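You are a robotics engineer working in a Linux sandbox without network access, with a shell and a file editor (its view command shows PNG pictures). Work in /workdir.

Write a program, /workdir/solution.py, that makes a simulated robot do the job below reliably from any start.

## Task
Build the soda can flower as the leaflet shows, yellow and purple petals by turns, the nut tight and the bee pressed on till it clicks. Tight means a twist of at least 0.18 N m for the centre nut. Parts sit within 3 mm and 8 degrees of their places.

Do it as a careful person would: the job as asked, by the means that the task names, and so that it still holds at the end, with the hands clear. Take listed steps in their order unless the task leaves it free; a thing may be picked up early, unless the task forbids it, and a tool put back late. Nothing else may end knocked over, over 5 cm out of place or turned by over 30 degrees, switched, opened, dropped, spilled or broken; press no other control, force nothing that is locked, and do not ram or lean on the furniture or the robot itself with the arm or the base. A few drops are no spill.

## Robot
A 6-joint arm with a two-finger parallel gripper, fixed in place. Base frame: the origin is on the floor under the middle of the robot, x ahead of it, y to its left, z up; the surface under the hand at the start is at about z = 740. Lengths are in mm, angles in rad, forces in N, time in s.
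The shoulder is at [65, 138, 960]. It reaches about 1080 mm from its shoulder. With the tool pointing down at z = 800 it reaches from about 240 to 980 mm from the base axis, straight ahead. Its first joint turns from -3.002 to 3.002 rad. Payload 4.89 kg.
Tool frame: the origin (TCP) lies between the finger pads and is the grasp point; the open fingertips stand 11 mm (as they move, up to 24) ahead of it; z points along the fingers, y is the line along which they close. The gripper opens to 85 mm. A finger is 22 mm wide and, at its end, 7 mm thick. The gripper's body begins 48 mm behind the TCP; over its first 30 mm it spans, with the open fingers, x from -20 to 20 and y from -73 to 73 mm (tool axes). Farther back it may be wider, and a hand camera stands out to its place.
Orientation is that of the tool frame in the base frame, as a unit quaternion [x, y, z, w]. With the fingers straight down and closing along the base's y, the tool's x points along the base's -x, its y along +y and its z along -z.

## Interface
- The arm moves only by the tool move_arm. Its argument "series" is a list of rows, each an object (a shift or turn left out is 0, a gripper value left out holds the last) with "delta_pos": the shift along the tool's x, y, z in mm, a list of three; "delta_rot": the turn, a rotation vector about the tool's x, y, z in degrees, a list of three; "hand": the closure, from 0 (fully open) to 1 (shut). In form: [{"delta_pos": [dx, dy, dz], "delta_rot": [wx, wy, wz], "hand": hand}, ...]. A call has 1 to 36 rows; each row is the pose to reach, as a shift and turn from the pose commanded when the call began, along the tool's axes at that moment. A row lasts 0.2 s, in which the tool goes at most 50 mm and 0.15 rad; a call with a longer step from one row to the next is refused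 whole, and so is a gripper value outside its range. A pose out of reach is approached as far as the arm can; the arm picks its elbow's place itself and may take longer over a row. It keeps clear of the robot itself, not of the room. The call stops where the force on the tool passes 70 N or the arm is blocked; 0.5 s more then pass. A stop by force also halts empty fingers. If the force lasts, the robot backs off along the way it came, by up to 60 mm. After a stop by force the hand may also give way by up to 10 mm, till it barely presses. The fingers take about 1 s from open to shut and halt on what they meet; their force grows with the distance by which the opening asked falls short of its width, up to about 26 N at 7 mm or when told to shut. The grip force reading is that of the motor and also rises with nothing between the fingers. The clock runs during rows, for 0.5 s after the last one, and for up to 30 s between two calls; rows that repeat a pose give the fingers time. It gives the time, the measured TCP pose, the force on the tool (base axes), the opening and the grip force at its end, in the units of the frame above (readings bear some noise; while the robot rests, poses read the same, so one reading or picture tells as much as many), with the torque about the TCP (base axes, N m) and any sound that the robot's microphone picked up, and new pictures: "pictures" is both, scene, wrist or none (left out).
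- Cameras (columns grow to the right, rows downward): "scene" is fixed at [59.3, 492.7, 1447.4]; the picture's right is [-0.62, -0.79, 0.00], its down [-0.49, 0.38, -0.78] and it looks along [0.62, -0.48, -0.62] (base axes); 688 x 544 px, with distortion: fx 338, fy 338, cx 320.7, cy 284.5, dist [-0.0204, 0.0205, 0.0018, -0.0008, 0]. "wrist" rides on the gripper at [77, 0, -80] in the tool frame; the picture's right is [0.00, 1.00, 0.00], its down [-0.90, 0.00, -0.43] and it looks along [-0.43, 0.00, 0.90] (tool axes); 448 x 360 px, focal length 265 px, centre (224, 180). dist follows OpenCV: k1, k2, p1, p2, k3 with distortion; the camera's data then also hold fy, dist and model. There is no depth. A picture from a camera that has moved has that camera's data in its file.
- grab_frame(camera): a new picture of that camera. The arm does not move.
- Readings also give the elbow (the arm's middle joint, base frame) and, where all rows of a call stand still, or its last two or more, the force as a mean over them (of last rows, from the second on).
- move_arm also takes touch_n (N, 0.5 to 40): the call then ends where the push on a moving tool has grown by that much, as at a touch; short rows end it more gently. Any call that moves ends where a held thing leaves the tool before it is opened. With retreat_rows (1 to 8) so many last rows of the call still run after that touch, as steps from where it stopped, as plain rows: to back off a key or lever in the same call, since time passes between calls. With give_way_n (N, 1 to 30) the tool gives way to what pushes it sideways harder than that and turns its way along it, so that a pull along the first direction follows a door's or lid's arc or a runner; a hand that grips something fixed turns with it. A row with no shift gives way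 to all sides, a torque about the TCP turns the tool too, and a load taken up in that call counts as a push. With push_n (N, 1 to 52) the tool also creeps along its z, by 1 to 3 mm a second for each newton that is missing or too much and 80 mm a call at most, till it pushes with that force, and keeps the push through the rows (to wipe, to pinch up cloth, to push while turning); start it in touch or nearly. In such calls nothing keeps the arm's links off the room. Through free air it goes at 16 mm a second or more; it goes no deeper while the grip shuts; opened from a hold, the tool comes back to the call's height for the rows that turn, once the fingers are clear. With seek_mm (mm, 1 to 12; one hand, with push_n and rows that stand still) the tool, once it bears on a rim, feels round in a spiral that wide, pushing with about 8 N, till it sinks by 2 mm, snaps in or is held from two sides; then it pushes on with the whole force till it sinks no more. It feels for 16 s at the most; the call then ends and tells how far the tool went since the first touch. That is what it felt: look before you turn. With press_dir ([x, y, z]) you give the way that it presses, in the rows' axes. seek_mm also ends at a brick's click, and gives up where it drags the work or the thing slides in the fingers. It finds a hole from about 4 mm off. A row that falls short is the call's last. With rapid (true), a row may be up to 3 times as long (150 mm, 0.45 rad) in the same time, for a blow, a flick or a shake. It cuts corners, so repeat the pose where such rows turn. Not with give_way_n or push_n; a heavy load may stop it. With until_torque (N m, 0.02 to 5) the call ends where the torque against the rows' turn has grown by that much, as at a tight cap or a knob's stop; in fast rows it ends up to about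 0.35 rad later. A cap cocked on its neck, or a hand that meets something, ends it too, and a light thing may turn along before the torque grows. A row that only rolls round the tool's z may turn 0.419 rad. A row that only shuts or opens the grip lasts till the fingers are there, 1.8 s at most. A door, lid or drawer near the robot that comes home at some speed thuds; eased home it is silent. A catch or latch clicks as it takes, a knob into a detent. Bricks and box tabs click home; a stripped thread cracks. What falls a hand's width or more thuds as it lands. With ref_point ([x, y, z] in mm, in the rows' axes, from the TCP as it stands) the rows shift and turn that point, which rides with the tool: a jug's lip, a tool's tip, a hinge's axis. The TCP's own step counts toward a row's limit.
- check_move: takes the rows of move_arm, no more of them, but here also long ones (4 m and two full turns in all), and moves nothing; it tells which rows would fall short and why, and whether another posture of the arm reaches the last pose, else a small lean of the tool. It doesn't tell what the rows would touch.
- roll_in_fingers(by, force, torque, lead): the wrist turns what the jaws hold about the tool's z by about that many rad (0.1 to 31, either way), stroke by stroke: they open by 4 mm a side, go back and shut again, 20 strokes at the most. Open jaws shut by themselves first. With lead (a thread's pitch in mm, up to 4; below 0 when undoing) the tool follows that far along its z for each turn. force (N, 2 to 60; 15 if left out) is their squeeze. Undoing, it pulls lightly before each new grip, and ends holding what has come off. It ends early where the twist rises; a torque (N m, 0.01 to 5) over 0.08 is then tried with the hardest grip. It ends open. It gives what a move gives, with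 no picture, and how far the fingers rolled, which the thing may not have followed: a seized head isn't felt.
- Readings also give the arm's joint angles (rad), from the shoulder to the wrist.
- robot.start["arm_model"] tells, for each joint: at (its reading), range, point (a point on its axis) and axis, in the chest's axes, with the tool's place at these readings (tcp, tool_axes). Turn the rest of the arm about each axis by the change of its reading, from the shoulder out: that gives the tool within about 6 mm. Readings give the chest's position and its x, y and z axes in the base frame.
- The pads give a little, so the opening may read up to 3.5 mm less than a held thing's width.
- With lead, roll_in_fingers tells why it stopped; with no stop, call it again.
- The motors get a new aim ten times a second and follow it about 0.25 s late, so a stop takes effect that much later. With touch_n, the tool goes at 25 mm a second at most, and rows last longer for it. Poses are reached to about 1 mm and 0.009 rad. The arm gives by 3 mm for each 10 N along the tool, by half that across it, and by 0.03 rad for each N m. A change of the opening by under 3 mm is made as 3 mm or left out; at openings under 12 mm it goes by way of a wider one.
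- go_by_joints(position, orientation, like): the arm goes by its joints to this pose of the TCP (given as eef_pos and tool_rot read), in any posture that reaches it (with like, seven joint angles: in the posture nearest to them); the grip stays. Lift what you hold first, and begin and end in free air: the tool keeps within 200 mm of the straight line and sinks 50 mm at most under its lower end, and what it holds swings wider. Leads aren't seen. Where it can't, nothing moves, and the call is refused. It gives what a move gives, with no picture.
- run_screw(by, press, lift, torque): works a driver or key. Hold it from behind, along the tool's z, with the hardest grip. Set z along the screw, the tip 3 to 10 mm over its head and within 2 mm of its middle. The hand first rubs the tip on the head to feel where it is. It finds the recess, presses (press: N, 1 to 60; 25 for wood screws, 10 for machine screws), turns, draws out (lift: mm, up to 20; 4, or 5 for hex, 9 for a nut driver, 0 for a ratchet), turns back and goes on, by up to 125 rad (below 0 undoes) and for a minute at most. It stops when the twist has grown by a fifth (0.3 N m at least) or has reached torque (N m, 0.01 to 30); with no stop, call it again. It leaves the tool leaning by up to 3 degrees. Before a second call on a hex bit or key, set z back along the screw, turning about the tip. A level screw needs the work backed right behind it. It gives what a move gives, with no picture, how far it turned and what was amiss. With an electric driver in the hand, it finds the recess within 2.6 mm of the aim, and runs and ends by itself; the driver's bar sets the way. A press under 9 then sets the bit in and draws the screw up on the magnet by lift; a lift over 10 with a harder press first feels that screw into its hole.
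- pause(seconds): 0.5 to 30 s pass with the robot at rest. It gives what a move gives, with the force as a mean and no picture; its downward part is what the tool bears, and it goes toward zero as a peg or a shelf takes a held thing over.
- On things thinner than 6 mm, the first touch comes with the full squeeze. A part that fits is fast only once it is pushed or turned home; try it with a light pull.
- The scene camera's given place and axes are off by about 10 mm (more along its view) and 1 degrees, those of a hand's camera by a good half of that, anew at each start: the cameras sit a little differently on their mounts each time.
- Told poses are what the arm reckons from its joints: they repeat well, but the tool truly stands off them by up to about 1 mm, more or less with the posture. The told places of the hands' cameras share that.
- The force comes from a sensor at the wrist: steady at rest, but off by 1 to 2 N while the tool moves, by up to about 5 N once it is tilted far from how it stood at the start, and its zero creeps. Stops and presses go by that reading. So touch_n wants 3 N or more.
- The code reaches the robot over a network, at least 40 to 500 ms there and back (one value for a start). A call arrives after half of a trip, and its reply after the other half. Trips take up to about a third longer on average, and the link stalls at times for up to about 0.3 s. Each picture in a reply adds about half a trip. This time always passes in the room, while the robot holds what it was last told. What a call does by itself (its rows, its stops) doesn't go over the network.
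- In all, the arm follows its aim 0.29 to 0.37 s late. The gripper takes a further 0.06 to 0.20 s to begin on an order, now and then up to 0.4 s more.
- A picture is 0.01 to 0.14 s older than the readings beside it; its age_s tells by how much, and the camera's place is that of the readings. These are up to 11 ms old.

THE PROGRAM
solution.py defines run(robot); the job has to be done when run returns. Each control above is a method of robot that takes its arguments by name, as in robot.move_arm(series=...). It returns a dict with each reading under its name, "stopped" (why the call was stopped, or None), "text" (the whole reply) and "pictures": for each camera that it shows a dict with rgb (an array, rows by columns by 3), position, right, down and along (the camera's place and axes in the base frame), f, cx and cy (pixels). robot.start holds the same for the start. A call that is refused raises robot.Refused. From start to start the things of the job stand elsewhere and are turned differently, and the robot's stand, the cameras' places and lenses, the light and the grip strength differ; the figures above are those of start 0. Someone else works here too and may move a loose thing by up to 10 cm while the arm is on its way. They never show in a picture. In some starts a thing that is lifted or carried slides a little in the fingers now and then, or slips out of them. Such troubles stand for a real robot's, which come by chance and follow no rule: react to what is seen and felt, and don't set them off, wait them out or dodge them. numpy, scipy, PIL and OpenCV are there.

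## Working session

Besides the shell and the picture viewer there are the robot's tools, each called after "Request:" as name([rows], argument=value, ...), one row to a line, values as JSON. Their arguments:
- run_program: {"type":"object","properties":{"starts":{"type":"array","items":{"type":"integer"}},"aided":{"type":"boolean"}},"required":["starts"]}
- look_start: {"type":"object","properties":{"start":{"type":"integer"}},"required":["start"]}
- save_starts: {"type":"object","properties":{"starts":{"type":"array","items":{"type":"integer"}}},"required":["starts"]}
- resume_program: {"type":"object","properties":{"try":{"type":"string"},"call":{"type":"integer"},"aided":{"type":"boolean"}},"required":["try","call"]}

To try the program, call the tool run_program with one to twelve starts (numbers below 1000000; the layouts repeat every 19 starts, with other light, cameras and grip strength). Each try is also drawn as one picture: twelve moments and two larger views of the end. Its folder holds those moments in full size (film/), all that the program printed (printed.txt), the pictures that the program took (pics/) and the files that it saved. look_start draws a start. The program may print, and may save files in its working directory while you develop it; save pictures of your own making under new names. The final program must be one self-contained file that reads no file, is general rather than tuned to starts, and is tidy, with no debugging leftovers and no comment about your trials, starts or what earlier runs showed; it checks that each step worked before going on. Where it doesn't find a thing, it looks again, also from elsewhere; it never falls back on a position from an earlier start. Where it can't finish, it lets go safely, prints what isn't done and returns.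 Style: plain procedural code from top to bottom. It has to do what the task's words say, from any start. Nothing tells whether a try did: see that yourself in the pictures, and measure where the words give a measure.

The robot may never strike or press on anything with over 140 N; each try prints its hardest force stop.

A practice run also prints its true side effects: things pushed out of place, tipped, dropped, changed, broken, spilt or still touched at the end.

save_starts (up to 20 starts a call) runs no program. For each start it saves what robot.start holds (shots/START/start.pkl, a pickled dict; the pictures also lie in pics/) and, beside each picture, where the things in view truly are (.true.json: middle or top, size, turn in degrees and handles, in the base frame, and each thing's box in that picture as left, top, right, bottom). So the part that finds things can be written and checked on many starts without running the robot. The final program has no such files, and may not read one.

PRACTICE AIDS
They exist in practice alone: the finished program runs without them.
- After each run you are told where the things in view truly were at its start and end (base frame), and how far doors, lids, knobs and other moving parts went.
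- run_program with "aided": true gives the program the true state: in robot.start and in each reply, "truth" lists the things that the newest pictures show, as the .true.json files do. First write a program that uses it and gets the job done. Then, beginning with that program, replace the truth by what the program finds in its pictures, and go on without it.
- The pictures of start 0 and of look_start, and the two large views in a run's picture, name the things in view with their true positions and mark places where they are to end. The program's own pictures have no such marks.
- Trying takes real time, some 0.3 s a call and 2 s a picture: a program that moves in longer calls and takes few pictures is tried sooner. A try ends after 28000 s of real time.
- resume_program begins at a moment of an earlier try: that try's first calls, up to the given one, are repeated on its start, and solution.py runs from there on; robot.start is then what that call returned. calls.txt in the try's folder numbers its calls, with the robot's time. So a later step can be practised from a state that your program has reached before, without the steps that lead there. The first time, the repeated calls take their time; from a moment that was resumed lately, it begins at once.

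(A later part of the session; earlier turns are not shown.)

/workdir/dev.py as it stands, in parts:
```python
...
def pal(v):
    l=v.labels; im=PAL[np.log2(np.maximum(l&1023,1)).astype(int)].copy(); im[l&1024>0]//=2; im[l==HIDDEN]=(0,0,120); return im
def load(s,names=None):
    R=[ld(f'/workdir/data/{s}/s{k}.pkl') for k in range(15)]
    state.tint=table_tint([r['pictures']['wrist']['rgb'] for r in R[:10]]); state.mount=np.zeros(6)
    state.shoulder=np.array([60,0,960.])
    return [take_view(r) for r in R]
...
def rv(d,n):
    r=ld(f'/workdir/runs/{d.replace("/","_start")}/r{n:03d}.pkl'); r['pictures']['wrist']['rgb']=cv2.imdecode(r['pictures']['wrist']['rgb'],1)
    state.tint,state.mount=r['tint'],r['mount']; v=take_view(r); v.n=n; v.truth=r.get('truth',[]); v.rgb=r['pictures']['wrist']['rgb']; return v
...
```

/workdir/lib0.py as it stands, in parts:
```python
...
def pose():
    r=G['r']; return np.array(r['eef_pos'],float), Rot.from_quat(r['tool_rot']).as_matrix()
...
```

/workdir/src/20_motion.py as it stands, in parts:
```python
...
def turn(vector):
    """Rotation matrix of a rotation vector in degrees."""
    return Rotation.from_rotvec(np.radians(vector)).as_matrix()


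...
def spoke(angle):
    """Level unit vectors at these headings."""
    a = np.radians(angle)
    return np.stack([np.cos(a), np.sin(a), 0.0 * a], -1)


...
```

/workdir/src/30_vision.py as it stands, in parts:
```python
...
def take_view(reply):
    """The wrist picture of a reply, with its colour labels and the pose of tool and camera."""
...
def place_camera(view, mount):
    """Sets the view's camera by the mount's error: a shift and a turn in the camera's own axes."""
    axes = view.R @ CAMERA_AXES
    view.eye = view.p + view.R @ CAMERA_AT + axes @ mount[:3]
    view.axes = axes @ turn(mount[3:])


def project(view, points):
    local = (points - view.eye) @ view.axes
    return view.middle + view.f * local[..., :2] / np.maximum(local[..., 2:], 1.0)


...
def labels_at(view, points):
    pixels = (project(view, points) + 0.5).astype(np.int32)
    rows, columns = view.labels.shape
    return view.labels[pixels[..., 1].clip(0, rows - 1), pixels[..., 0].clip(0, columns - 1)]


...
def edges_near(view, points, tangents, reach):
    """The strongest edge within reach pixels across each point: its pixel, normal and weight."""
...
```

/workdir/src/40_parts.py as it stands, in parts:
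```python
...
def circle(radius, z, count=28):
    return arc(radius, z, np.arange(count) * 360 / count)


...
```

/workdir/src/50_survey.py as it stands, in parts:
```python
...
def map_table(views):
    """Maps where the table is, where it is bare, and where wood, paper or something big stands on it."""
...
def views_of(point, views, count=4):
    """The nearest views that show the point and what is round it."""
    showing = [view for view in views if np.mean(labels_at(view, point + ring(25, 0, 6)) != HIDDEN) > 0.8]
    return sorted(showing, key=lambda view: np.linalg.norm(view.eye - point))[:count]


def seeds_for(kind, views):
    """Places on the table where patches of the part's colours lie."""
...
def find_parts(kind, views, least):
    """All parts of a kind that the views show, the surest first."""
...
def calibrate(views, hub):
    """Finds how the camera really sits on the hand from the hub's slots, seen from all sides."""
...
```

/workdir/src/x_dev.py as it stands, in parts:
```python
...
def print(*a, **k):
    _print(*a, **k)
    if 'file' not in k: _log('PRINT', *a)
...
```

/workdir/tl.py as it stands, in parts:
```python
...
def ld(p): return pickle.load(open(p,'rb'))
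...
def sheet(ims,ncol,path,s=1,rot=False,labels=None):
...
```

```bash
cd /workdir && cat src/70_actions.py src/x_exp1.py
```

```text
# ---------------------------------------------------------------- looking

SURVEY = ([(410, y, -12) for y in (280, 80, -120, -320, -520)] + [(570, y, -12) for y in (-520, -320, -120, 80, 280)]
          + [(690, 280, 3), (700, 80, 3), (700, -120, 3), (690, -320, 3), (660, -520, 8)])


class Setback(Exception):
    """A step did not work, or a thing is not where it was; a new look round may help."""


def go(pose, gap=None, look=False):
    """Travels to the pose; gives the view from there if asked for."""
    if not travel(pose, gap, look):
        raise Setback("the arm stopped on its way")
    return take_view(state.reply) if look else None


def look_from(target, towards_eye, distance, gap=85):
    pose = viewpoint(target, towards_eye, distance, gap)
    return [go(pose, gap, look=True)] if pose else []


def rise():
    """Draws the hand up, clear of all that is on the table."""
    move(backed(state.aim, 30), step=15)
    move(within_reach(state.aim, 1060))


def look_round():
    """Takes pictures of the whole table from above."""
    rise()
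    replies = []
    for x, y, pitch in SURVEY:
        R = downward(0, pitch)
        if move((np.array([x, y, 1130.0]) - R @ CAMERA_AT, R), gap=85, look=True):
            replies.append(state.reply)
    if state.tint is None:
        state.tint = table_tint([reply["pictures"]["wrist"]["rgb"] for reply in replies[:10]])
    return [take_view(reply) for reply in replies]


def flower_spheres():
    return np.vstack([np.zeros((0, 4))] + [spheres_of(kind, shifted(pose, state.stand)) for kind, pose in state.built.values()])


def blank_out(view, spheres):
    for sphere in spheres:
        depth = (sphere[:3] - view.eye) @ view.axes[:, 2]
        if depth > 40:
            middle = [int(v) for v in project(view, sphere[:3])]
            cv2.circle(view.labels, middle, int(view.f * (sphere[3] + 5) / depth), HIDDEN, -1)


def still_needed(kind):
    return NEEDED[kind] - sum(built == kind for built, _ in state.built.values())


def take_stock(views):
    """Finds the loose parts in the views."""
    for view in views:
        blank_out(view, flower_spheres())
    state.loose = []
    for kind in NEEDED:
        if kind != "stand" and still_needed(kind):
            state.loose += find_parts(kind, views, 0.55)[:still_needed(kind)]
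    missing = sum(map(still_needed, PETALS)) - sum(part.kind in PETALS for part in state.loose)
    if missing:
        lying = find_parts("lying", views, 0.3)
        state.loose += [part for part in lying if all(apart(part.pose[0], other.pose[0]) > 20 for other in state.loose)][:missing]


def get_bearings():
    """Maps the table, calibrates the camera and finds the stand and the parts."""
    views = look_round()
    for calibrated in (False, True):
        map_table(views)
        stands, hubs = find_parts("stand", views, 0.4), find_parts("hub", views, 0.4)
        if not stands or not hubs:
            raise Setback("the stand or the hub is not in sight")
        state.stand = level(stands[0].pose[0], TABLE_Z)
        take_stock(views)
        map_obstacles()
        if not calibrated:
            middle = hubs[0].pose[0] + HUB_THICK * UP
            close = [view for side in (-90, 0, 90)
                     for view in look_from(middle, UP - 0.45 * spoke(heading(middle) + side), 190)]
            count, error = calibrate(close + views_of(middle, views, 5), hubs[0])
            if count < 5 or error > 0.6:
                raise Setback("the camera is not calibrated")
            for view in views:
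                place_camera(view, state.mount)
    state.axis = arm_posture(state.stand + 200 * UP, downward())[0] + 18


def unblocked(outline, pose, spheres):
    """The outline without the points that the spheres hide from the eye."""
    centres = (spheres[:, :3] - pose[0]) @ pose[1]

    def seen(eye):
        points, tangents = outline(eye)
        offsets = centres - points[:, None]
        along = (offsets * unit(eye - points)[:, None]).sum(2)
        free = ~((along > spheres[:, 3]) & ((offsets ** 2).sum(2) - along ** 2 < spheres[:, 3] ** 2)).any(1)
        return points[free], tangents[free]

    return seen


def track_flower(views):
    """Follows the stand, or the hub once it is on; tells whether the views show it."""
    spheres = flower_spheres()
    if state.load:
        spheres = np.vstack([spheres, spheres_of(state.load.kind, compose((views[0].p, views[0].R), state.load.held))])
    if "hub" not in state.built:
        guess = state.stand, np.eye(3)
        outline = unblocked(lambda eye: joined(stand_outline(eye), stem_outline(eye)), guess, spheres)
        share, pose = fit_pose(outline, guess, views, [3, 3, 0.3, 0.01, 0.01, 0.01])
    else:
        free = [index for index in range(10) if index not in state.built]
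        guess = hub_pose()
        outline = unblocked(lambda eye: hub_outline(eye, free), guess, spheres[spheres[:, 2] > guess[0][2] + 9])
        share, pose = fit_pose(outline, guess, views, [3, 3, 0.4, 0.3, 0.3, 4], reaches=(6, 4, 3, 2, 1.5))
    if share < 0.45:
        return False
    state.stand = level(pose[0], TABLE_Z)
    if "hub" in state.built:
        hub = (pose[0][2] - TABLE_Z) * UP, attitude(heading(pose[1][:, 0]))
        state.built["hub"] = "hub", hub
        state.built.update({index: (PETALS[index % 2], slot_pose(index, hub)) for index in range(10) if index not in free})
    return True


def find_flower():
    """Looks for the stand, or the hub once it is on, from two sides."""
    kind = "hub" if "hub" in state.built else "stand"
    target = level(state.stand, 894 if kind == "hub" else 850)
    towards = heading(state.stand)
    views = [view for side in (-50, 50)
             for view in look_from(target, UP - 0.5 * spoke(towards + side), 190 if kind == "hub" else 250)]
    if not views:
        raise Stuck("the stand cannot be looked at")
    if kind == "hub":
        p, R = hub_pose()
        guesses = [(p, turn([0, 0, yaw]) @ R) for yaw in np.arange(-18, 18, 2.0)]
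        _, pose = search_pose(SHAPES["hub"].marks[:2], guesses, views, [1, 1, 0, 0, 0, 1])
        state.built["hub"] = "hub", shifted(pose, -state.stand)
    else:
        guesses = [(state.stand + [x, y, 0], np.eye(3)) for x in range(-120, 121, 6) for y in range(-120, 121, 6)]
        state.stand = search_pose(SHAPES["stand"].marks, guesses, views, [3, 3, 0, 0, 0, 0])[1][0]
    if not track_flower(views):
        raise Setback("the " + kind + " is not where it was")


def recheck(part, views):
    """Measures a loose part anew in close views."""
    spread = [2, 2, 2, 3, 3, 3] if part.kind in PETALS else [2.5, 2.5, 0, 0, 0, 3 if SHAPES[part.kind].period else 0]
    _, pose = search_pose(SHAPES[part.kind].marks, [part.pose], views, spread)
    part.score, part.pose = measure_part(part.kind, pose, views)
    if part.score < 0.4:
        raise Setback("the " + part.kind + " is not where it was")


def check_hold(part, view):
    """Measures how the part sits in the fingers."""
    tool = view.p, view.R
    if part.kind in PETALS:
        outline, spread = lambda eye: joined(petal_outline(eye), tab_outline(eye)), [1.5, 0.4, 1.0, 0.5, 3, 3]
    else:
        outline, spread = SHAPES[part.kind].outline, [1.5, 0.3, 0.7, 0.3, 1.5, 2 if part.kind in ("hub", "bee") else 0.01]
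    share, pose = fit_pose(outline, compose(tool, part.held), [view], spread, view.R, reaches=(4, 3, 2, 1.5))
    if share > 0.45:
        part.held = compose(inverse(tool), pose)
    return share


# ---------------------------------------------------------------- handling

def pick_up(part, places=None):
    """Looks closely at the part, grips it and lifts it."""
    shape = SHAPES[part.kind]
    grip, _ = choose_grip(part, places)
    if grip is None:
        raise Stuck("the " + part.kind + " cannot be gripped where it lies")
    views = []
    if part.kind in PETALS:
        side = part.pose[1][:, 1] * np.sign((state.aim[0] - part.pose[0]) @ part.pose[1][:, 1])
        views += look_from(middle_of(part.kind, part.pose), UP + 0.8 * side, 170)
    tool = compose(part.pose, grip)
    wide = 60 if part.kind in PETALS and clearance(backed(tool, 60), 60, scenery(part)) > 0 else shape.opening
    views.append(go(backed(tool, 60), wide, look=True))
    recheck(part, views)
    grip, _ = choose_grip(part, places)
    if grip is None:
        raise Stuck("the " + part.kind + " cannot be gripped where it lies")
    go(backed(compose(part.pose, grip), 60), shape.opening)
    if not move(backed(compose(part.pose, grip), 22), step=20, look=True):
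        raise Setback("the hand met something over the " + part.kind)
    recheck(part, views + [take_view(state.reply)])
    if not feel(compose(part.pose, grip)):
        raise Setback("the fingers met something at the " + part.kind)
    gap = set_gap(48 if part.kind == "dome" else 0)
    if abs(gap - shape.width) > 2.5:
        set_gap(shape.opening)
        raise Setback("the fingers missed the " + part.kind)
    p, R = compose(inverse(tool_pose()), part.pose)
    part.held = p - [0, p[1] - inverse(grip)[0][1], 0], R
    state.loose.remove(part)
    state.load = part
    out = part.pose[1][:, 2] if part.kind in PETALS and not is_lying(part) else UP
    if not (move(shifted(state.aim, 16 * out), step=5) and move(within_reach(state.aim, state.aim[0][2] + 30), step=15)):
        raise Setback("the " + part.kind + " did not come along")


def holding_at(pose):
    """The tool pose that holds the load at this pose."""
    return compose(pose, inverse(state.load.held))


def best_place(places, height):
    """Of the named poses the one that the hand reaches with most ease."""
    spheres = scenery()
    options = []
    for name, pose in places:
        tool = holding_at(shifted(pose, height * UP))
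        options.append((abs(arm_posture(*tool)[1] - arm_posture(*state.aim)[1]) / 30 + abs(arm_posture(*tool)[1]) / 60, (name, pose)))
    place, _ = roomiest(options, lambda place: place_room(state.load.kind, holding_at(shifted(place[1], height * UP)), spheres))
    if place is None:
        raise Setback("there is no room to place the " + state.load.kind)
    return place


def let_go(gap, clear):
    """Opens the fingers and draws them straight back."""
    set_gap(gap)
    state.load = None
    return move(backed(state.aim, clear), step=8, look=True)


def put_down(spot):
    """Sets the load on the table, a petal with its knob up."""
    part = state.load
    if part.kind in PETALS:
        roll = np.degrees(np.arctan2(part.held[1][2, 1], -part.held[1][2, 2]))
        rolls = [0] if abs(roll) < 30 else [-np.sign(roll) * angle for angle in (20, 30)]
        turns = [attitude(yaw, 22 if r == 0 else 12, r) for yaw in range(0, 360, 30) for r in rolls]
        hull = np.vstack([blade(BLADE_X, (-1, 1)), [(x, y, -12) for x in (-4.7, 4.7) for y in (-2.2, 2.2)]])
        poses = [(level(spot - middle_of(part.kind, (0, R)), TABLE_Z + 1.5 - (hull @ R[2]).min()), R) for R in turns]
    else:
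        poses = [(spot + UP, attitude(yaw)) for yaw in range(0, 360, 30)]
    _, pose = best_place(list(enumerate(poses)), 0)
    go(holding_at(shifted(pose, 40 * UP)))
    move(holding_at(shifted(pose, 12 * UP)), step=15)
    feel(holding_at(pose))
    let_go(SHAPES[part.kind].opening, 40)
    part.pose = (level(pose[0], TABLE_Z + 12.8), attitude(heading(pose[1][:, 0]), 22)) if part.kind in PETALS else shifted(pose, -UP)
    state.loose.append(part)


def line_up(place_now, height):
    """Holds the load this high over its place, by what the camera shows of both."""
    part = state.load
    view = go(holding_at(shifted(place_now(), height * UP)), look=True)
    if abs(finger_gap() - SHAPES[part.kind].width) > 2.5:
        raise Setback("the " + part.kind + " has slipped")
    check_hold(part, view)
    if not track_flower([view]):
        raise Setback("the flower is not where it was")


def thread(part, depth):
    """Leads the held part over the stem until its underside is at this height or it meets something."""
    _, (_, R) = best_place(places_for(part.kind), 0)
    line_up(lambda: (level(state.stand, STEM_TOP), R), 22)
    for offset in (0, 1.8, -1.8, 3.4, -3.4):
        top = level(state.stand, STEM_TOP) + offset * unit(level(state.aim[1][:, 0], 0))
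        move(holding_at((top + 4 * UP, R)), step=10)
        feel(holding_at((level(top, depth), R)))
        reached = compose(tool_pose(), part.held)[0][2]
        if reached < STEM_TOP - 4:
            return reached, R
        move(holding_at((top + 4 * UP, R)), step=4)
    raise Setback("the " + part.kind + " did not go onto the stem")


def stack_ring(part, name, seat):
    """Slides a spacer, a collar, the hub or the dome down the stem."""
    depth = max(TABLE_Z + seat + (3 if name == "dome" else 1.5), 892 - part.held[0][2])
    reached, R = thread(part, depth)
    state.built[name] = part.kind, (seat * UP, R)
    let_go(SHAPES[part.kind].width + (5 if name == "dome" else 12), STEM_TOP + 35 - state.aim[0][2])


def set_petal(part):
    """Puts the held petal's tab into a free slot of its colour."""
    index, _ = best_place(places_for(part.kind), 0)
    line_up(lambda: slot_pose(index, hub_pose()), 22)
    line_up(lambda: slot_pose(index, hub_pose()), 15)
    seat = slot_pose(index, hub_pose())
    move(holding_at(shifted(seat, 13.5 * UP)), step=3)
    feel(holding_at(shifted(seat, 1.2 * UP)), step=2)
    if compose(tool_pose(), part.held)[0][2] > seat[0][2] + 6:
        move(holding_at(shifted(seat, 22 * UP)), step=4)
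        raise Setback("the petal did not go into its slot")
    state.built[index] = part.kind, shifted(seat, -state.stand)
    let_go(SHAPES[part.kind].opening, 30)


def screw_nut(part):
    """Runs the nut down the thread until it is tight."""
    thread(part, TABLE_Z + SEATS["nut"])
    state.built["nut"] = "nut", (SEATS["nut"] * UP, np.eye(3))
    state.load = None
    for _ in range(6):
        reply = take_reply(state.robot.roll_in_fingers(by=20, force=20, torque=0.22, lead=1.25))
        if "rose to the torque" in (reply["stopped"] or ""):
            break
    else:
        raise Stuck("the nut does not get tight")
    move(backed(state.aim, 45), step=10, look=True)


def press_bee(part):
    """Presses the bee's cap onto the stem's end until it clicks."""
    _, R = thread(part, TABLE_Z + SEATS["bee"])
    for _ in range(10):
        move(shifted(state.aim, -2 * UP), step=2)
        if "snap" in state.reply["text"] or "click" in state.reply["text"] or abs(state.reply["wrist_force"][2]) > 45:
            break
    state.built["bee"] = "bee", (SEATS["bee"] * UP, R)
    let_go(SHAPES["bee"].opening, 45)




def _petals(rep):
    return ' '.join('%s%d:%d/%d' % (t['name'][0], t['yaw'], t['centre'][2], t['tilt']) for t in rep.get('truth', []) if 'petal' in t['name'] and t['centre'][2] > 780)
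def _poll(tag):
    rep = state.robot.r.grab_frame(camera='wrist')
    _log('   POLL', tag, rep.get('time_s'), _petals(rep), *[l for l in rep['text'].split('\n') if l.startswith('heard')], [(t['centre'], t['yaw'], t['tilt']) for t in rep['truth'] if 'hub' in t['name']])
_rp = run_poses
def run_poses(poses, *a, **k):
    ok = _rp(poses, *a, **k)
    if state.load and state.load.kind in PETALS and ok: _log('       err', _r(tool_pose()[0] - poses[-1][0]), _r(Rotation.from_matrix(tool_pose()[1] @ poses[-1][1].T).as_rotvec(degrees=True)))
    return ok
def set_petal(part):
    _L.k = getattr(_L, 'k', int(abs(state.robot.start['eef_pos'][0]))) + 1
    variant = _L.k % 5
    index, _ = best_place(places_for(part.kind), 0)
    for attempt in range(4):
        line_up(lambda: slot_pose(index, hub_pose()), 20)
        seat = slot_pose(index, hub_pose())
        feel(holding_at(shifted(seat, 14 * UP)), step=3)
        short = [1.2, -1.0, 0.7, 1.2, 4.0][variant]
        if variant == 2:
            feel(holding_at(shifted(seat, 6 * UP)), step=2)
            if not state.reply['stopped']: feel(holding_at(compose(seat, (np.array([0.4, 0, short]), attitude(0, 4)))), step=2)
        else:
            feel(holding_at(shifted(seat, short * UP)), step=2)
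        if compose(tool_pose(), part.held)[0][2] < seat[0][2] + 6: break
        _log('MISS'); move(holding_at(shifted(seat, 25 * UP)), step=4)
    _log('VARIANT', variant, 'slot', index, 'yaw %d' % heading(seat[1][:, 0]), _ps(compose(inverse(seat), compose(tool_pose(), part.held))))
    state.built[index] = part.kind, shifted(seat, -state.stand)
    _poll('in')
    if variant == 3:
        take_reply(state.robot.move_arm(series=[{'hand': 1 - g / 85} for g in (6, 9, 12, 15, 18, 21)]), state.aim)
    else:
        set_gap(21)
    state.load = None
    _poll('open'); _poll('open')
    take_reply(state.robot.pause(seconds=1.5), state.aim); _poll('wait')
    take_reply(state.robot.pause(seconds=1.5), state.aim); _poll('wait')
    move(backed(state.aim, 6), step=3); _poll('up6')
    move(backed(state.aim, 24), step=8); _poll('up30')
    take_reply(state.robot.pause(seconds=1.5), state.aim); _poll('wait')
_ns = next_step
def next_step():
    s = _ns()
    return None if s and s[0] == 'dome' else s
```

```bash
cd /workdir && cat dev.py t4.py t1.py show.py pol.py; ls runs | tail -30; ls v | head -50
```

```text
import glob,sys,time,pickle
for f in sorted(glob.glob('/workdir/src/[0-9]*.py')): exec(compile(open(f).read(),f,'exec'))
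from tl import ld,sheet
PAL=np.uint8([(120,150,120),(255,255,255),(160,160,170),(230,180,120),(255,240,0),(0,200,0),(170,0,220),(110,50,20),(255,90,40),(0,0,0),(0,0,120)])
def pal(v):
    l=v.labels; im=PAL[np.log2(np.maximum(l&1023,1)).astype(int)].copy(); im[l&1024>0]//=2; im[l==HIDDEN]=(0,0,120); return im
def load(s,names=None):
    R=[ld(f'/workdir/data/{s}/s{k}.pkl') for k in range(15)]
    state.tint=table_tint([r['pictures']['wrist']['rgb'] for r in R[:10]]); state.mount=np.zeros(6)
    state.shoulder=np.array([60,0,960.])
    return [take_view(r) for r in R]
def rgb(v): return v.smooth.clip(0,255).astype(np.uint8)
def crop(v,p,outl=(),half=60,s=3,img=None):
    c=project(v,np.array(p,float)); im=cv2.getRectSubPix(rgb(v) if img is None else img,(2*half,2*half),tuple(map(float,c)))
    im=cv2.resize(im,None,fx=s,fy=s,interpolation=cv2.INTER_CUBIC)
    for o,pose in outl:
        for u,w in (project(v,visible_outline(o,pose,v)[0])-c+half)*s-.5: cv2.circle(im,(int(round(u)),int(round(w))),1,(255,0,0),-1)
    return im
def rv(d,n):
    r=ld(f'/workdir/runs/{d.replace("/","_start")}/r{n:03d}.pkl'); r['pictures']['wrist']['rgb']=cv2.imdecode(r['pictures']['wrist']['rgb'],1)
    state.tint,state.mount=r['tint'],r['mount']; v=take_view(r); v.n=n; v.truth=r.get('truth',[]); v.rgb=r['pictures']['wrist']['rgb']; return v
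import re
def nums(s): return [np.array(list(map(float,g.split()))) for g in re.findall(r'\(([-\d. ]+)\)',s)]
def pose_of(p,e): return p,Rotation.from_euler('ZYX',e,degrees=True).as_matrix()
def holds(d):
    """(n, held before, hub fit) for first in-hand petal views of a run"""
    L=open(f'/workdir/runs/{d.replace("/","_start")}/log.txt').read().split('\n'); out=[]; kind=None; n=0; first=False
    for i,l in enumerate(L):
        if l.startswith(' pick'): kind=l.split()[1]; first=True
        if l.startswith('    #'): n=int(l.split()[0][1:])
        if l.startswith('  held before') and first:
            first=False; p,e=nums(l); p,R=pose_of(p,e); out.append((kind,n,(p,TOOL_DOWN@R),pose_of(*nums(L[i+3])[:2])))
    return out
def resid(v,points,tangents,reach=3):
    pix,nrm,w=edges_near(v,points,tangents,reach); e=((pix-project(v,points))*nrm).sum(1)
    return np.where((w>0.3)&(labels_at(v,points)!=HIDDEN),e,np.nan),nrm
exec(open('/workdir/dev.py').read())
np.set_printoptions(precision=2,suppress=True,linewidth=220)
import warnings; warnings.simplefilter('ignore')
S={k:[] for k in range(10)}; RIM=[]; H=[]
for d in ['018/8','018/6','018/4','019/8','019/6','019/27','019/25','019/15']:
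    c=0; Z=[]
    for kind,n,held,hub in holds(d):
        if kind not in PETALS: continue
        c+=1; v=rv(d,n); p,R=compose((v.p,v.R),held)
        sh,ps=fit_pose(held_petal_outline,(p,R),[v],[1.5,0.4,1.0,0.5,3,3],v.R); q,Q=compose(inverse((p,R)),ps)
        H.append([sh,*q,*Rotation.from_matrix(Q).as_rotvec(degrees=True),*(q+Q@[0,0,-12])[:2]])
        if c>3: continue
        k0=round(heading(hub[1].T@R[:,0])/36)
        sh,hub=fit_pose(hub_outline,hub,[v],[3,3,3,.01,.01,3]); Z.append(hub[0][2])
        for j in range(10):
            P,T=slot_outline((k0+j)%10); S[j].append(resid(v,P@hub[1].T+hub[0],T@hub[1].T,2.5)[0])
        P,T=arc(53.8,14,36.*k0+np.arange(9,360,18)); RIM.append(resid(v,P@hub[1].T+hub[0],T@hub[1].T,2.5)[0])
    print(d,np.array(Z))
for j in (0,1,2,3,4,5): print('slot',j,np.nanmedian(S[j],0))
print('rim',np.nanmedian(RIM,0)); H=np.array(H); m=np.median(H,0); print(m,1.48*np.median(abs(H-m),0),abs(H).max(0),sep='\n')
exec(open('/workdir/dev.py').read())
np.set_printoptions(precision=2,suppress=True,linewidth=200)
out={}
for s in map(int,sys.argv[1:]) if sys.argv[1:] else range(19):
    t=time.time(); V=load(s); map_table(V)
    hub=find_parts('hub',V,0.3)[0]
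    H=[take_view(ld(f'data/{s}/h{j}.pkl')) for j in range(3)]
    r=calibrate(H+views_of(hub.pose[0],V,5),hub)
    for v in V: place_camera(v,state.mount)
    map_table(V)
    T=ld(f'data/{s}/T.pkl'); th=[t for t in T if 'hub' in t['name']][0]
    print(s,r[0],round(r[1],2),end=' ')
    F={}
    for k,n in {**NEEDED,'lying':1}.items():
        P=find_parts(k,V,0.2); F[k]=P
        sc=[p.score for p in P]+[0]*9
        print(k[:3],'%d/%d'%(100*sc[n-1],100*sc[n]),end=' ')
    print(round(time.time()-t,1))
    out[s]=(state.mount.copy(),F)
pickle.dump(out,open('found.pkl','wb'))
import sys,glob,pickle,numpy as np,cv2
from tl import sheet
# show.py run ncol scale n1 n2 ... [--box x0 y0 x1 y1] [--plain]
a=sys.argv[1:]; box=None; plain='--plain' in a
if plain: a.remove('--plain')
if '--box' in a: i=a.index('--box'); box=list(map(int,a[i+1:i+5])); del a[i:i+5]
d=glob.glob('runs/'+a[0].replace('/','_start'))[0]; ncol=int(a[1]); s=float(a[2]); ims=[]
for n in map(int,a[3:]):
    r=pickle.load(open(f'{d}/r{n:03d}.pkl','rb')); im=cv2.imdecode(r['pictures']['wrist']['rgb'],1)
    x0,y0,x1,y1=box or (0,0,448,360)
    im=cv2.resize(im[y0:y1,x0:x1],None,fx=s,fy=s,interpolation=cv2.INTER_CUBIC if s>1 else cv2.INTER_AREA)
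    if not plain:
        for f in sorted(glob.glob(f'{d}/f{n:03d}_*.pkl'))+sorted(glob.glob(f'{d}/f{n+1:03d}_*.pkl')):
            for m,px in pickle.load(open(f,'rb')):
                if m==n:
                    for u,v in (px-[x0,y0]+.5)*s-.5: cv2.circle(im,(int(round(u)),int(round(v))),1,(255,0,0),-1)
    ims.append(im)
sheet(ims,ncol,'v/a.png',1,False,a[3:])
import sys,re
for d in sys.argv[1:]:
    print('==',d); last=None
    for l in open(d+'/log.txt'):
        l=l.rstrip()
        if l.startswith('VARIANT'): print(); print('V',l[8:].replace('slot ',''),end=' | '); last=None
        elif l.startswith('MISS'): print('MISS',end=' ')
        elif 'POLL' in l:
            P=re.findall(r'[yp](-?\d+):(\d+)/(\d+)',l); tag=l.split()[1]
            odd=['%s:%s/%s'%p for p in P if not(int(p[1])<=895 and 4<=int(p[2])<=8)]
            s=(len(P),odd)
            if s!=last: print(tag,len(P),*odd,end='; ')
            last=s
            if 'heard' in l: print('THUD@'+tag,end=' ')
        elif 'heard' in l: print('THUD#',l.split()[2],end=' ')
014_start13
016_start0
016_start1
016_start2
016_start3
016_start4
016_start5
016_start6
016_start7
016_start8
016_start9
017_start10
017_start11
017_start12
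017_start13
017_start14
017_start15
017_start16
017_start17
017_start18
018_start4
018_start6
018_start8
019_start15
019_start25
019_start27
019_start3
019_start6
019_start8
020_start8
a.png
b.png
c.png
sc0.png
sc12.png
sc16.png
sc4.png
sc8.png
wr0.png
wr12.png
```

View /workdir/start0/pics/000_scene.png

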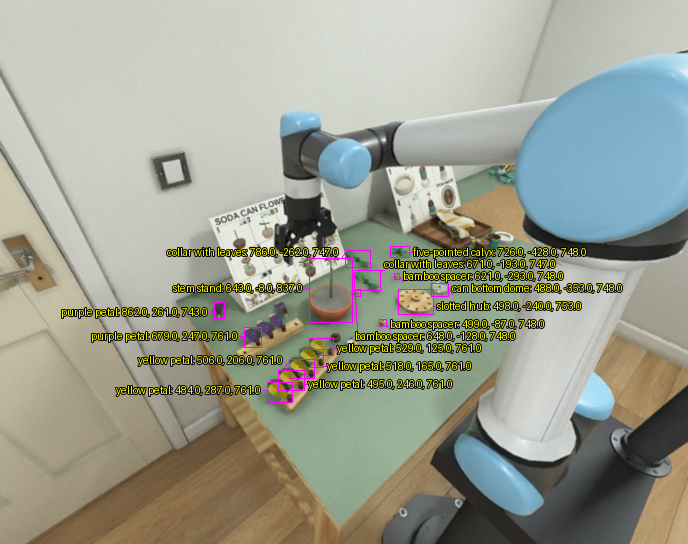

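```bash
cd /workdir && cat t5.py; python3 t4.py; tail -5 runs/020_start8/log.txt; grep -c . runs/019_start3/log.txt; grep -v '^    #' runs/019_start3/log.txt | head
```

```text
exec(open('/workdir/dev.py').read())
def patch(v,o,ex,ey,hx,hy,res=0.05):
    X,Y=np.meshgrid(np.arange(-hx,hx,res)+res/2,np.arange(hy,-hy,-res)-res/2)
    uv=project(v,o+X[...,None]*ex+Y[...,None]*ey).astype(np.float32)
    return cv2.remap(v.rgb,uv[...,0],uv[...,1],cv2.INTER_CUBIC).astype(np.float32)
def grid(im,res=0.05):
    im=(im/np.percentile(im,99)*255).clip(0,255).astype(np.uint8); h,w=im.shape[:2]
    for gx in range(-20,21):
        for gy in range(-20,21): cv2.circle(im,(int(w/2+gx/res),int(h/2-gy/res)),2 if gx%5==0 and gy%5==0 else 1,(255,0,0) if gx%5==0 or gy%5==0 else (0,0,255),-1)
    return im
A={j:[] for j in range(7)}
for d in ['018/8','018/6','018/4','019/8','019/6','019/27','019/25','019/15']:
    c=0
    for kind,n,held,hub in holds(d):
        if kind not in PETALS: continue
        c+=1; v=rv(d,n); p,R=compose((v.p,v.R),held); k0=round(heading(hub[1].T@R[:,0])/36)
        if c<=3:
            for j in range(6):
                q,Q=slot_pose(k0+j,hub); im=patch(v,q,Q[:,1],-Q[:,0],6,13)
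                if j==0 or im[30:60].mean()>0.6*np.percentile(im,90): A[j].append(im/im[:,:20].mean())
        im=patch(v,p+R@[-4.7,0,-8],R[:,1],-R[:,2],6,13); A[6].append(im/im.mean())
sheet([grid(np.median(A[j],0)) for j in A],7,'v/a.png',1,False,[len(A[j]) for j in A])
018/8 [880.55 879.97 880.51]
018/6 [879.51 879.71 879.27]
018/4 [879.78 879.73 879.41]
019/8 [880.16 880.25 880.37]
019/6 [879.33 879.34 879.87]
019/27 [881.59 881.77 881.16]
019/25 [880.49 880.3  880.8 ]
019/15 [880.74 880.97 881.17]
slot 0 [-0.19 -0.38  0.65 -0.1   1.75 -0.32  1.62 -0.39 -0.77 -0.66  1.84  1.92]
slot 1 [ 0.28 -0.81  0.22 -0.48  0.21 -0.44  0.13 -0.61 -0.81 -0.89 -0.4  -0.37]
slot 2 [ 0.22 -1.5   0.23 -1.16  0.23 -0.47  0.11 -0.54 -1.05 -1.16 -0.53 -0.67]
slot 3 [ 0.24 -1.24  0.22 -1.54  0.21 -1.38  0.17 -0.44 -1.2  -1.56 -0.64 -0.76]
slot 4 [ 0.34 -0.78  0.27 -1.2   0.2  -1.42  0.25 -0.79 -1.28 -1.28 -0.7  -0.76]
slot 5 [ 0.38 -0.72  0.39 -0.72  0.65 -0.98  1.31 -0.96 -1.44 -1.45 -0.39 -0.33]
rim [0.45 1.   1.04 1.3  1.35 1.49 1.6  1.59 1.76 1.39 1.33 1.49 1.42 1.44 1.41 1.15 1.17 1.08 1.03 0.9 ]
[ 0.87 -0.11  0.   -0.07  0.   -0.1  -0.33 -0.05  0.  ]
[0.13 0.22 0.06 0.19 0.02 0.42 0.45 0.23 0.06]
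[1.   0.41 0.16 0.68 0.04 1.27 2.64 0.47 0.15]
z1x3 [  0.   0. -24.] e [-0.6 -0.4 -0.3] [0. 0. 0.] [-0.429, 0.141, 0.0, 1.749, 1.89, 1.573, -0.433] 
z1x3 [  0.   0. -25.] e [-0.7 -0.3 -0.1] [0. 0. 0.] [-0.429, 0.141, 0.0, 1.751, 1.892, 1.573, -0.433] 
z1x3 [  0.   0. -26.] e [-0.7 -0.2  0.1] [0. 0. 0.] [-0.429, 0.143, 0.0, 1.752, 1.895, 1.573, -0.433] 
z1x3 [  0.   0. -27.] e [-0.8 -0.4 -0.1] [0. 0. 0.] [-0.429, 0.143, 0.0, 1.754, 1.897, 1.573, -0.433] 
z1x3 [  0.   0. -28.] e [-0.3 -0.2 -0.1] [0. 0. 0.] [-0.429, 0.145, 0.0, 1.756, 1.899, 1.573, -0.433] 
117
 recover
PRINT Setback: the stand or the hub is not in sight
 recover
PRINT Setback: the stand or the hub is not in sight
 recover
PRINT Setback: the stand or the hub is not in sight
 recover
PRINT Setback: the stand or the hub is not in sight
 recover
PRINT Setback: the stand or the hub is not in sight
```

```bash
cd /workdir && python3 t5.py; python3 show.py 019/3 5 0.6 3 4 5 6 7 8 9 10 11 12 --plain 2>&1 | tail -1; cp v/a.png v/b.png; python3 t5.py; ls runs/019_start3 | head -30
```

```text
calls.txt
film
film.png
log.txt
pics
printed.txt
r003.pkl
r004.pkl
r005.pkl
r006.pkl
r007.pkl
r008.pkl
r009.pkl
r010.pkl
r011.pkl
r012.pkl
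r013.pkl
r014.pkl
r015.pkl
r016.pkl
r017.pkl
r020.pkl
r021.pkl
r022.pkl
r023.pkl
r024.pkl
r025.pkl
r026.pkl
r027.pkl
r028.pkl
```

View /workdir/v/a.png

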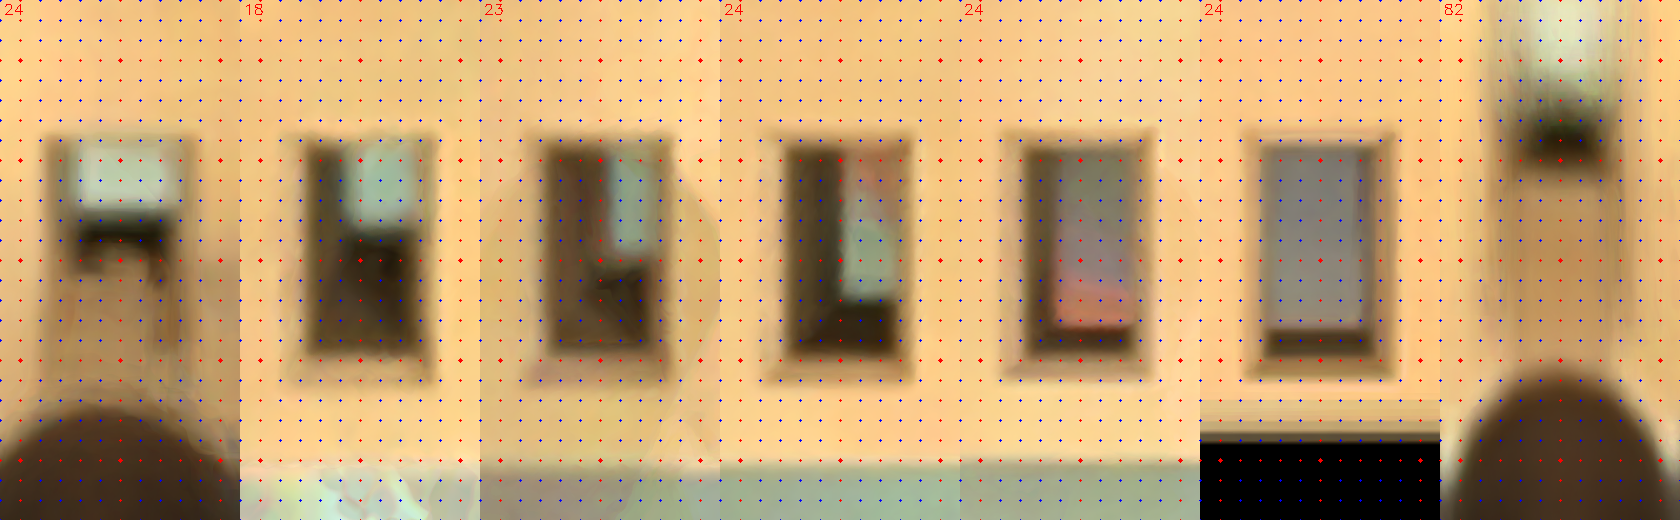

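View /workdir/v/b.png

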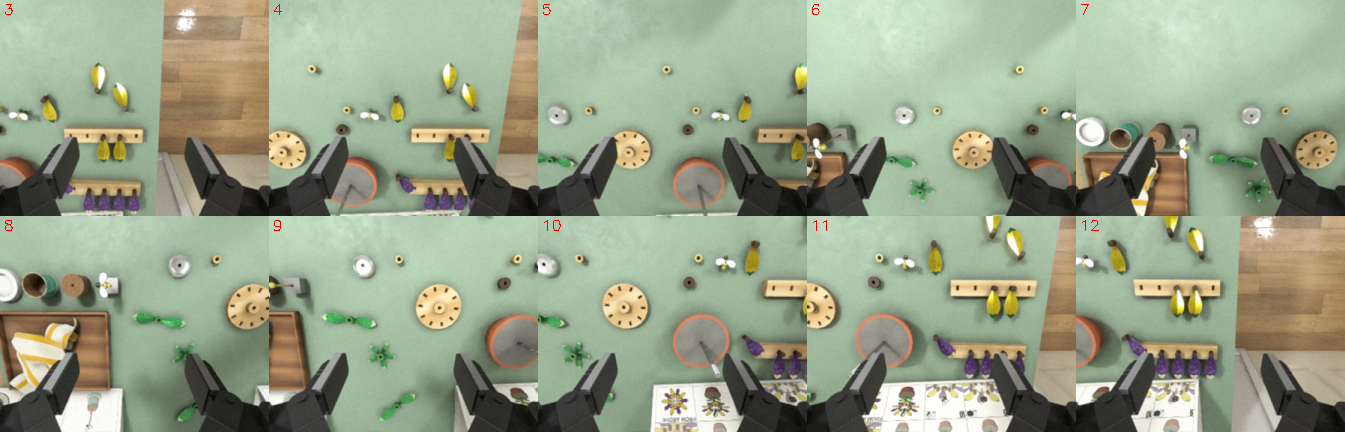

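```bash
cd /workdir && cat > t6.py <<'E'
exec(open('/workdir/dev.py').read())
V=[rv('019/3',n) for n in range(3,18)]; print(state.tint)
map_table(V)
for k in ('stand','hub'):
    print(k,[np.round(s) for s in seeds_for(k,V)],[(round(p.score,2),p.pose[0].round()) for p in find_parts(k,V,0.05)])
sheet([pal(V[i]) for i in (2,3,7,8)],4,'v/a.png',0.8,False)
E
python3 t6.py; python3 pol.py runs/019_start{8,6,27,25,15} | cut -c1-230
```

```text
== runs/019_start8

V 2 8 yaw -45 (0.6 0.1 0.6)(-0.1 3.9 0.2) | in 1; 
V 3 6 yaw -118 (0.3 0.0 0.9)(-0.2 0.0 -0.2) | in 2 -119:897/2; open 2; 
V 4 0 yaw 25 (-0.1 -0.3 4.1)(0.2 0.0 -0.3) | in 3 26:900/2; open 3; 
V 0 2 yaw 97 (0.1 0.0 1.4)(0.2 -0.1 -0.2) | in 4 98:898/1; open 4; 
V 1 4 yaw 169 (-0.4 -0.4 -1.6)(0.2 -0.1 0.0) | in 5 170:895/1 -47:896/3; open 5 97:903/10; open 5; THUD# move 
V 2 9 yaw -10 (0.4 0.0 0.9)(0.2 3.9 -0.0) | in 3 168:895/1; 
V 3 7 yaw -83 (0.1 0.6 1.3)(0.1 -0.0 0.0) | in 3 168:895/1; open 3 168:896/4; up6 3; 
V 4 1 yaw 61 (0.1 -0.1 3.6)(0.2 -0.0 -0.1) | in 3; 
V 0 5 yaw -155 (1.2 -0.2 1.0)(-0.0 0.1 0.1) | in 4 -155:897/1; open 4 167:897/4 -48:896/1; open 4 167:897/4 -49:896/0 -157:896/1; wait 4 168:896/5 -49:895/2; up6 4 -49:895/2; 
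V 1 3 yaw 132 (0.4 0.5 -0.6)(-0.2 0.1 -0.2) | in 5 -48:896/1 132:895/1; open 5 -47:895/1 133:895/2; wait 5 -46:895/1 133:895/2; wait 5 -46:895/1 134:895/1; == runs/019_start6

V 2 8 yaw -12 (0.3 -0.2 0.9)(-0.0 3.7 -0.0) | in 1; 
V 3 0 yaw 58 (0.3 0.0 1.0)(-0.0 0.2 -0.0) | in 2 59:897/1; open 2; 
V 4 6 yaw -84 (-0.2 0.5 3.1)(0.1 0.1 -0.2) | in 3 -84:900/2; open 3; 
V 0 4 yaw -156 (-0.4 0.3 0.5)(0.2 0.0 0.0) | in 4 -156:896/1; open 4; THUD# move 
V 1 2 yaw 131 (-0.3 -0.4 -0.7)(-0.1 -0.1 -0.0) | in 4 131:895/1 -86:897/1 57:897/4 -13:908/17; THUD# move open 3; 
V 2 7 yaw -47 (0.8 0.3 0.5)(-0.1 3.9 0.0) | in 2; 
V 3 9 yaw 23 (0.5 -0.4 0.8)(0.3 -0.2 0.1) | in 2; THUD# move 
V 4 5 yaw -118 (-0.4 -0.6 4.7)(-0.0 -0.1 -0.0) | in 3 -119:901/1; open 3 134:895/3 61:893/3 -118:897/3; open 3 133:896/1 -117:894/3; wait 3; MISS MISS MISS MISS 
V 0 3 yaw 171 (0.8 -0.2 25.0)(0.3 -0.3 -0.1) | in 3; THUD# move MISS MISS MISS MISS 
V 1 1 yaw 98 (-0.6 0.2 24.7)(0.2 -0.3 0.3) | in 4 99:921/0; THUD# move open 3; == runs/019_start27

V 2 8 yaw -52 (-0.0 -0.3 0.7)(-0.2 3.9 0.1) | in 1; 
V 3 0 yaw 18 (0.1 -0.1 1.1)(0.2 0.3 0.1) | in 2 19:897/2; open 2; 
V 4 6 yaw -125 (0.0 -0.4 4.4)(0.1 -0.3 0.0) | in 3 -124:901/1; open 3; 
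V 0 2 yaw 90 (0.3 -0.6 1.3)(-0.1 -0.0 -0.1) | in 4 91:897/1 -55:895/3 17:895/2; open 4 -124:895/2 -52:896/1 20:896/1; open 4 -52:895/3 21:906/9; wait 4 92:900/10 -37:927/56 20:897/3; THUD# paus wait 2; 
V 1 4 yaw 164 (-0.3 0.3 -0.4)(-0.0 0.1 0.3) | in 3 164:895/1 21:896/3; THUD# move open 3 -159:801/144; open 3 153:791/99; wait 2; MISS MISS MISS MISS 
V 2 9 yaw -14 (-1.0 0.6 24.4)(0.0 0.7 0.4) | in 2; THUD# move 
V 3 7 yaw -85 (-0.4 0.8 0.9)(0.2 -0.1 0.1) | in 2; 
V 4 1 yaw 60 (0.3 -0.8 3.7)(0.0 -0.0 -0.2) | in 2; 
V 0 5 yaw -156 (-0.5 -0.1 0.7)(0.1 0.0 -0.1) | in 3 -156:897/1; open 3; THUD# move 
V 1 3 yaw 131 (0.3 0.6 -1.2)(0.2 0.1 -0.1) | in 4 170:920/27 24:899/4 133:895/2; open 4 136:896/12; == runs/019_start25

V 3 8 yaw -13 (0.4 0.5 1.8)(0.1 -0.1 -0.1) | in 1 -14:898/2; open 1; 
V 4 0 yaw 58 (0.1 0.4 3.6)(0.2 0.1 0.3) | in 2 59:899/1; open 2; 
V 0 6 yaw -85 (0.5 -0.4 1.2)(-0.0 -0.1 0.0) | in 3 -85:898/1; open 3; 
V 1 4 yaw -157 (0.6 -0.2 -0.4)(0.0 -0.2 0.0) | in 4 -157:896/2; open 4; 
V 2 2 yaw 130 (0.8 0.6 0.5)(-0.0 4.1 0.0) | in 5; 
V 3 7 yaw -49 (-0.0 -0.5 1.3)(-0.1 -0.1 0.1) | in 4 133:897/1 -158:905/7 -85:895/2 58:899/3; THUD# move open 4 49:920/36; 
V 4 9 yaw 18 (0.2 -0.4 3.6)(0.3 0.2 0.1) | in 4; MISS THUD# move 
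V 0 5 yaw -122 (-0.3 0.1 1.8)(-0.1 0.1 0.0) | in 4 27:865/137 -123:898/0; THUD# move open 3; MISS MISS MISS THUD# move MISS 
V 1 3 yaw 165 (-0.4 -0.6 24.8)(-0.1 -0.0 -0.3) | in 2 129:896/10; THUD# move open 2 129:896/9; 
V 2 1 yaw 94 (-0.2 0.1 0.7)(-0.1 3.8 0.1) | in 3; == runs/019_start15

V 4 8 yaw 4 (0.2 0.2 4.9)(-0.1 0.1 -0.1) | in 1 5:901/0; open 1; 
V 0 6 yaw -67 (0.3 -0.6 1.2)(0.1 0.0 -0.1) | in 2 -67:897/1; open 2; 
V 1 0 yaw 75 (-0.2 0.2 -0.8)(-0.2 -0.1 0.0) | in 3 76:895/1; open 3 75:895/1; 
V 2 4 yaw -140 (0.6 0.3 0.9)(0.2 3.9 0.0) | in 4 76:895/1; 
V 3 2 yaw 147 (0.1 -0.0 1.1)(-0.0 0.1 0.1) | in 5 147:896/1 76:895/1; open 5 76:895/1; 
V 4 7 yaw -32 (-0.5 -0.2 4.0)(-0.1 0.1 0.0) | in 5 147:894/3 74:899/4 4:900/5; open 4 143:913/28; MISS MISS 
V 0 9 yaw 35 (-0.1 -0.1 2.0)(0.1 0.1 0.1) | in 5 138:912/26 36:898/1; open 5 141:936/23 -148:911/16 -7:895/1; open 5 -104:902/59 -151:896/0 -78:898/4 -7:896/2; THUD# paus wait 4 -96:907/90; THUD# move MISS MISS MISS MISS 
V 1 5 yaw -118 (0.1 -0.5 24.8)(0.0 0.0 -0.2) | in 4 -122:906/80 -119:921/0; THUD# move open 3 -122:906/80; MISS MISS MISS MISS 
V 2 1 yaw 99 (-0.1 -0.4 24.6)(-0.5 -0.1 -0.1) | in 4 -124:906/80 99:921/1; THUD# move open 3 -124:906/80; MISS MISS MISS MISS 
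V 3 3 yaw 173 (0.3 0.1 24.2)(-0.3 -0.2 -0.0) | in 3 -113:906/81; THUD# move open 3 -113:906/80; Traceback (most recent call last):
  File "/workdir/t6.py", line 2, in <module>
    V=[rv('019/3',n) for n in range(3,18)]; print(state.tint)
       ~~^^^^^^^^^^^
  File "<string>", line 21, in rv
  File "/workdir/src/30_vision.py", line 54, in take_view
    labels=colour_labels(picture["rgb"]))
           ~~~~~~~~~~~~~^^^^^^^^^^^^^^^^
  File "/workdir/src/30_vision.py", line 35, in colour_labels
    colours[..., :2] -= state.tint
numpy._core._exceptions._UFuncOutputCastingError: Cannot cast ufunc 'subtract' output from dtype('O') to dtype('float32') with casting rule 'same_kind'
```

View /workdir/v/a.png

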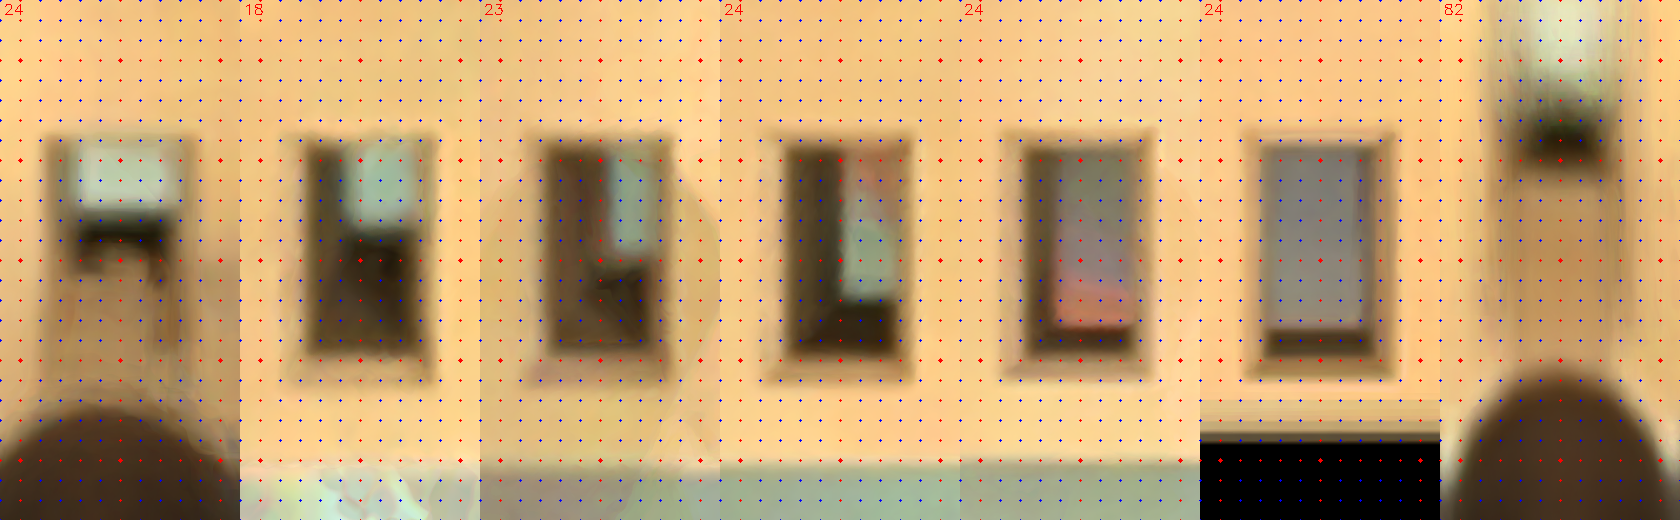

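```bash
cd /workdir && sed -i "s/    state.tint,state.mount=r\['tint'\],r\['mount'\]; v=take_view(r)/    state.tint,state.mount=(r['tint'] if r['tint'] is not None else rv(d,20 if n<20 else n+3) and state.tint),r['mount']; v=take_view(r)/" dev.py && python3 t6.py
cat > t7.py <<'E'
exec(open('/workdir/dev.py').read())
np.set_printoptions(precision=2,suppress=True,linewidth=200)
def model(q):
    rim,ri,ro,hw,dz=q; P=[];T=[]
    p,t=circle(rim,14,40); P+=list(p);T+=list(t)
    for k in range(10):
        o,a=spoke(36*k),spoke(36*k+90)
        P+=[(44+r)*o+s*hw*a+(14-dz)*UP for r in (-3,-1,1,3) for s in (-1,1)]+[r*o+s*a+(14-dz)*UP for r in (ri,ro) for s in (-.8,.8)]; T+=[o]*8+[a]*4
    return np.array(P),np.array(T)
q0=np.array([54.4,38.6,49.0,2.7,1.0]); Q=[]
globals()['hub_outline']=lambda eye,free=None: model(q0)
SHAPES['hub'].outline=hub_outline
for s in range(0,19,2):
    V=load(s); map_table(V); hub=find_parts('hub',V,0.3)[0]
    H=[take_view(ld(f'data/{s}/h{j}.pkl')) for j in range(3)]+views_of(hub.pose[0],V,5)
    calibrate(H,hub)
    for v in H: place_camera(v,state.mount)
    P,T=model(q0); p,R=hub.pose; S=[]
    for v in H:
        px,n,w=edges_near(v,P@R.T+p,T@R.T,1.5); S.append((v,px,n,w*(labels_at(v,P@R.T+p)!=HIDDEN)))
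    def f(x):
        W=model(x[9:])[0]@(turn([0,0,x[8]])@R).T+p+[x[6],x[7],0]; e=[x[:6]/[8,8,12,.7,.7,.7]]
        for v,px,n,w in S: place_camera(v,x[:6]); e.append(((project(v,W)-px)*n).sum(1)*w)
        return np.concatenate(e)
    r=least_squares(f,np.r_[state.mount,0,0,0,q0],loss='soft_l1',f_scale=0.5); Q.append(r.x[9:])
    print(s,r.x[9:],r.x[:6]-state.mount,np.median(abs(r.fun)).round(2))
print(np.mean(Q,0),np.std(Q,0))
E
python3 t7.py
```

```text
[-0.12516308 -0.13668299]
stand [array([692., -50., 790.])] [(np.float64(0.24), array([693., -49., 740.]))]
hub [array([ 617., -233.,  752.]), array([584., 208., 752.]), array([730., 204., 752.])] [(np.float64(0.46), array([ 615., -236.,  740.])), (np.float64(0.23), array([584., 199., 740.])), (np.float64(0.15), array([726., 197., 740.]))]
0 [54.99 38.82 49.14  2.62  0.76] [ 0.32 -0.83 -0.91 -0.16 -0.05 -0.01] 0.13
2 [54.79 38.57 49.47  2.88  0.52] [-0.27 -0.19 -0.59 -0.05  0.04  0.  ] 0.14
4 [54.81 38.7  49.21  2.69  0.52] [ 0.1  -0.19 -0.7  -0.06 -0.01 -0.  ] 0.13
6 [54.89 38.81 49.25  2.68  0.54] [ 0.04 -0.26 -0.75 -0.06 -0.   -0.  ] 0.11
8 [54.82 38.76 49.18  2.69  0.77] [-0.05 -0.26 -0.55 -0.06  0.01  0.  ] 0.11
10 [54.9  38.74 49.24  2.69  0.47] [ 0.12 -0.42 -0.74 -0.1  -0.02 -0.01] 0.12
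12 [54.71 38.57 49.57  2.95  0.79] [-0.03 -0.26 -0.35 -0.05  0.01  0.01] 0.14
14 [54.74 38.6  49.47  2.89  0.55] [ 0.42  0.37 -0.74  0.04 -0.06 -0.01] 0.12
16 [54.79 38.55 49.44  2.87  0.63] [ 0.01  0.06 -0.46 -0.01 -0.   -0.  ] 0.11
18 [54.85 38.78 49.16  2.7   0.66] [-0.04 -0.06 -0.64 -0.03  0.01  0.  ] 0.11
[54.83 38.69 49.31  2.77  0.62] [0.08 0.1  0.15 0.11 0.11]
```

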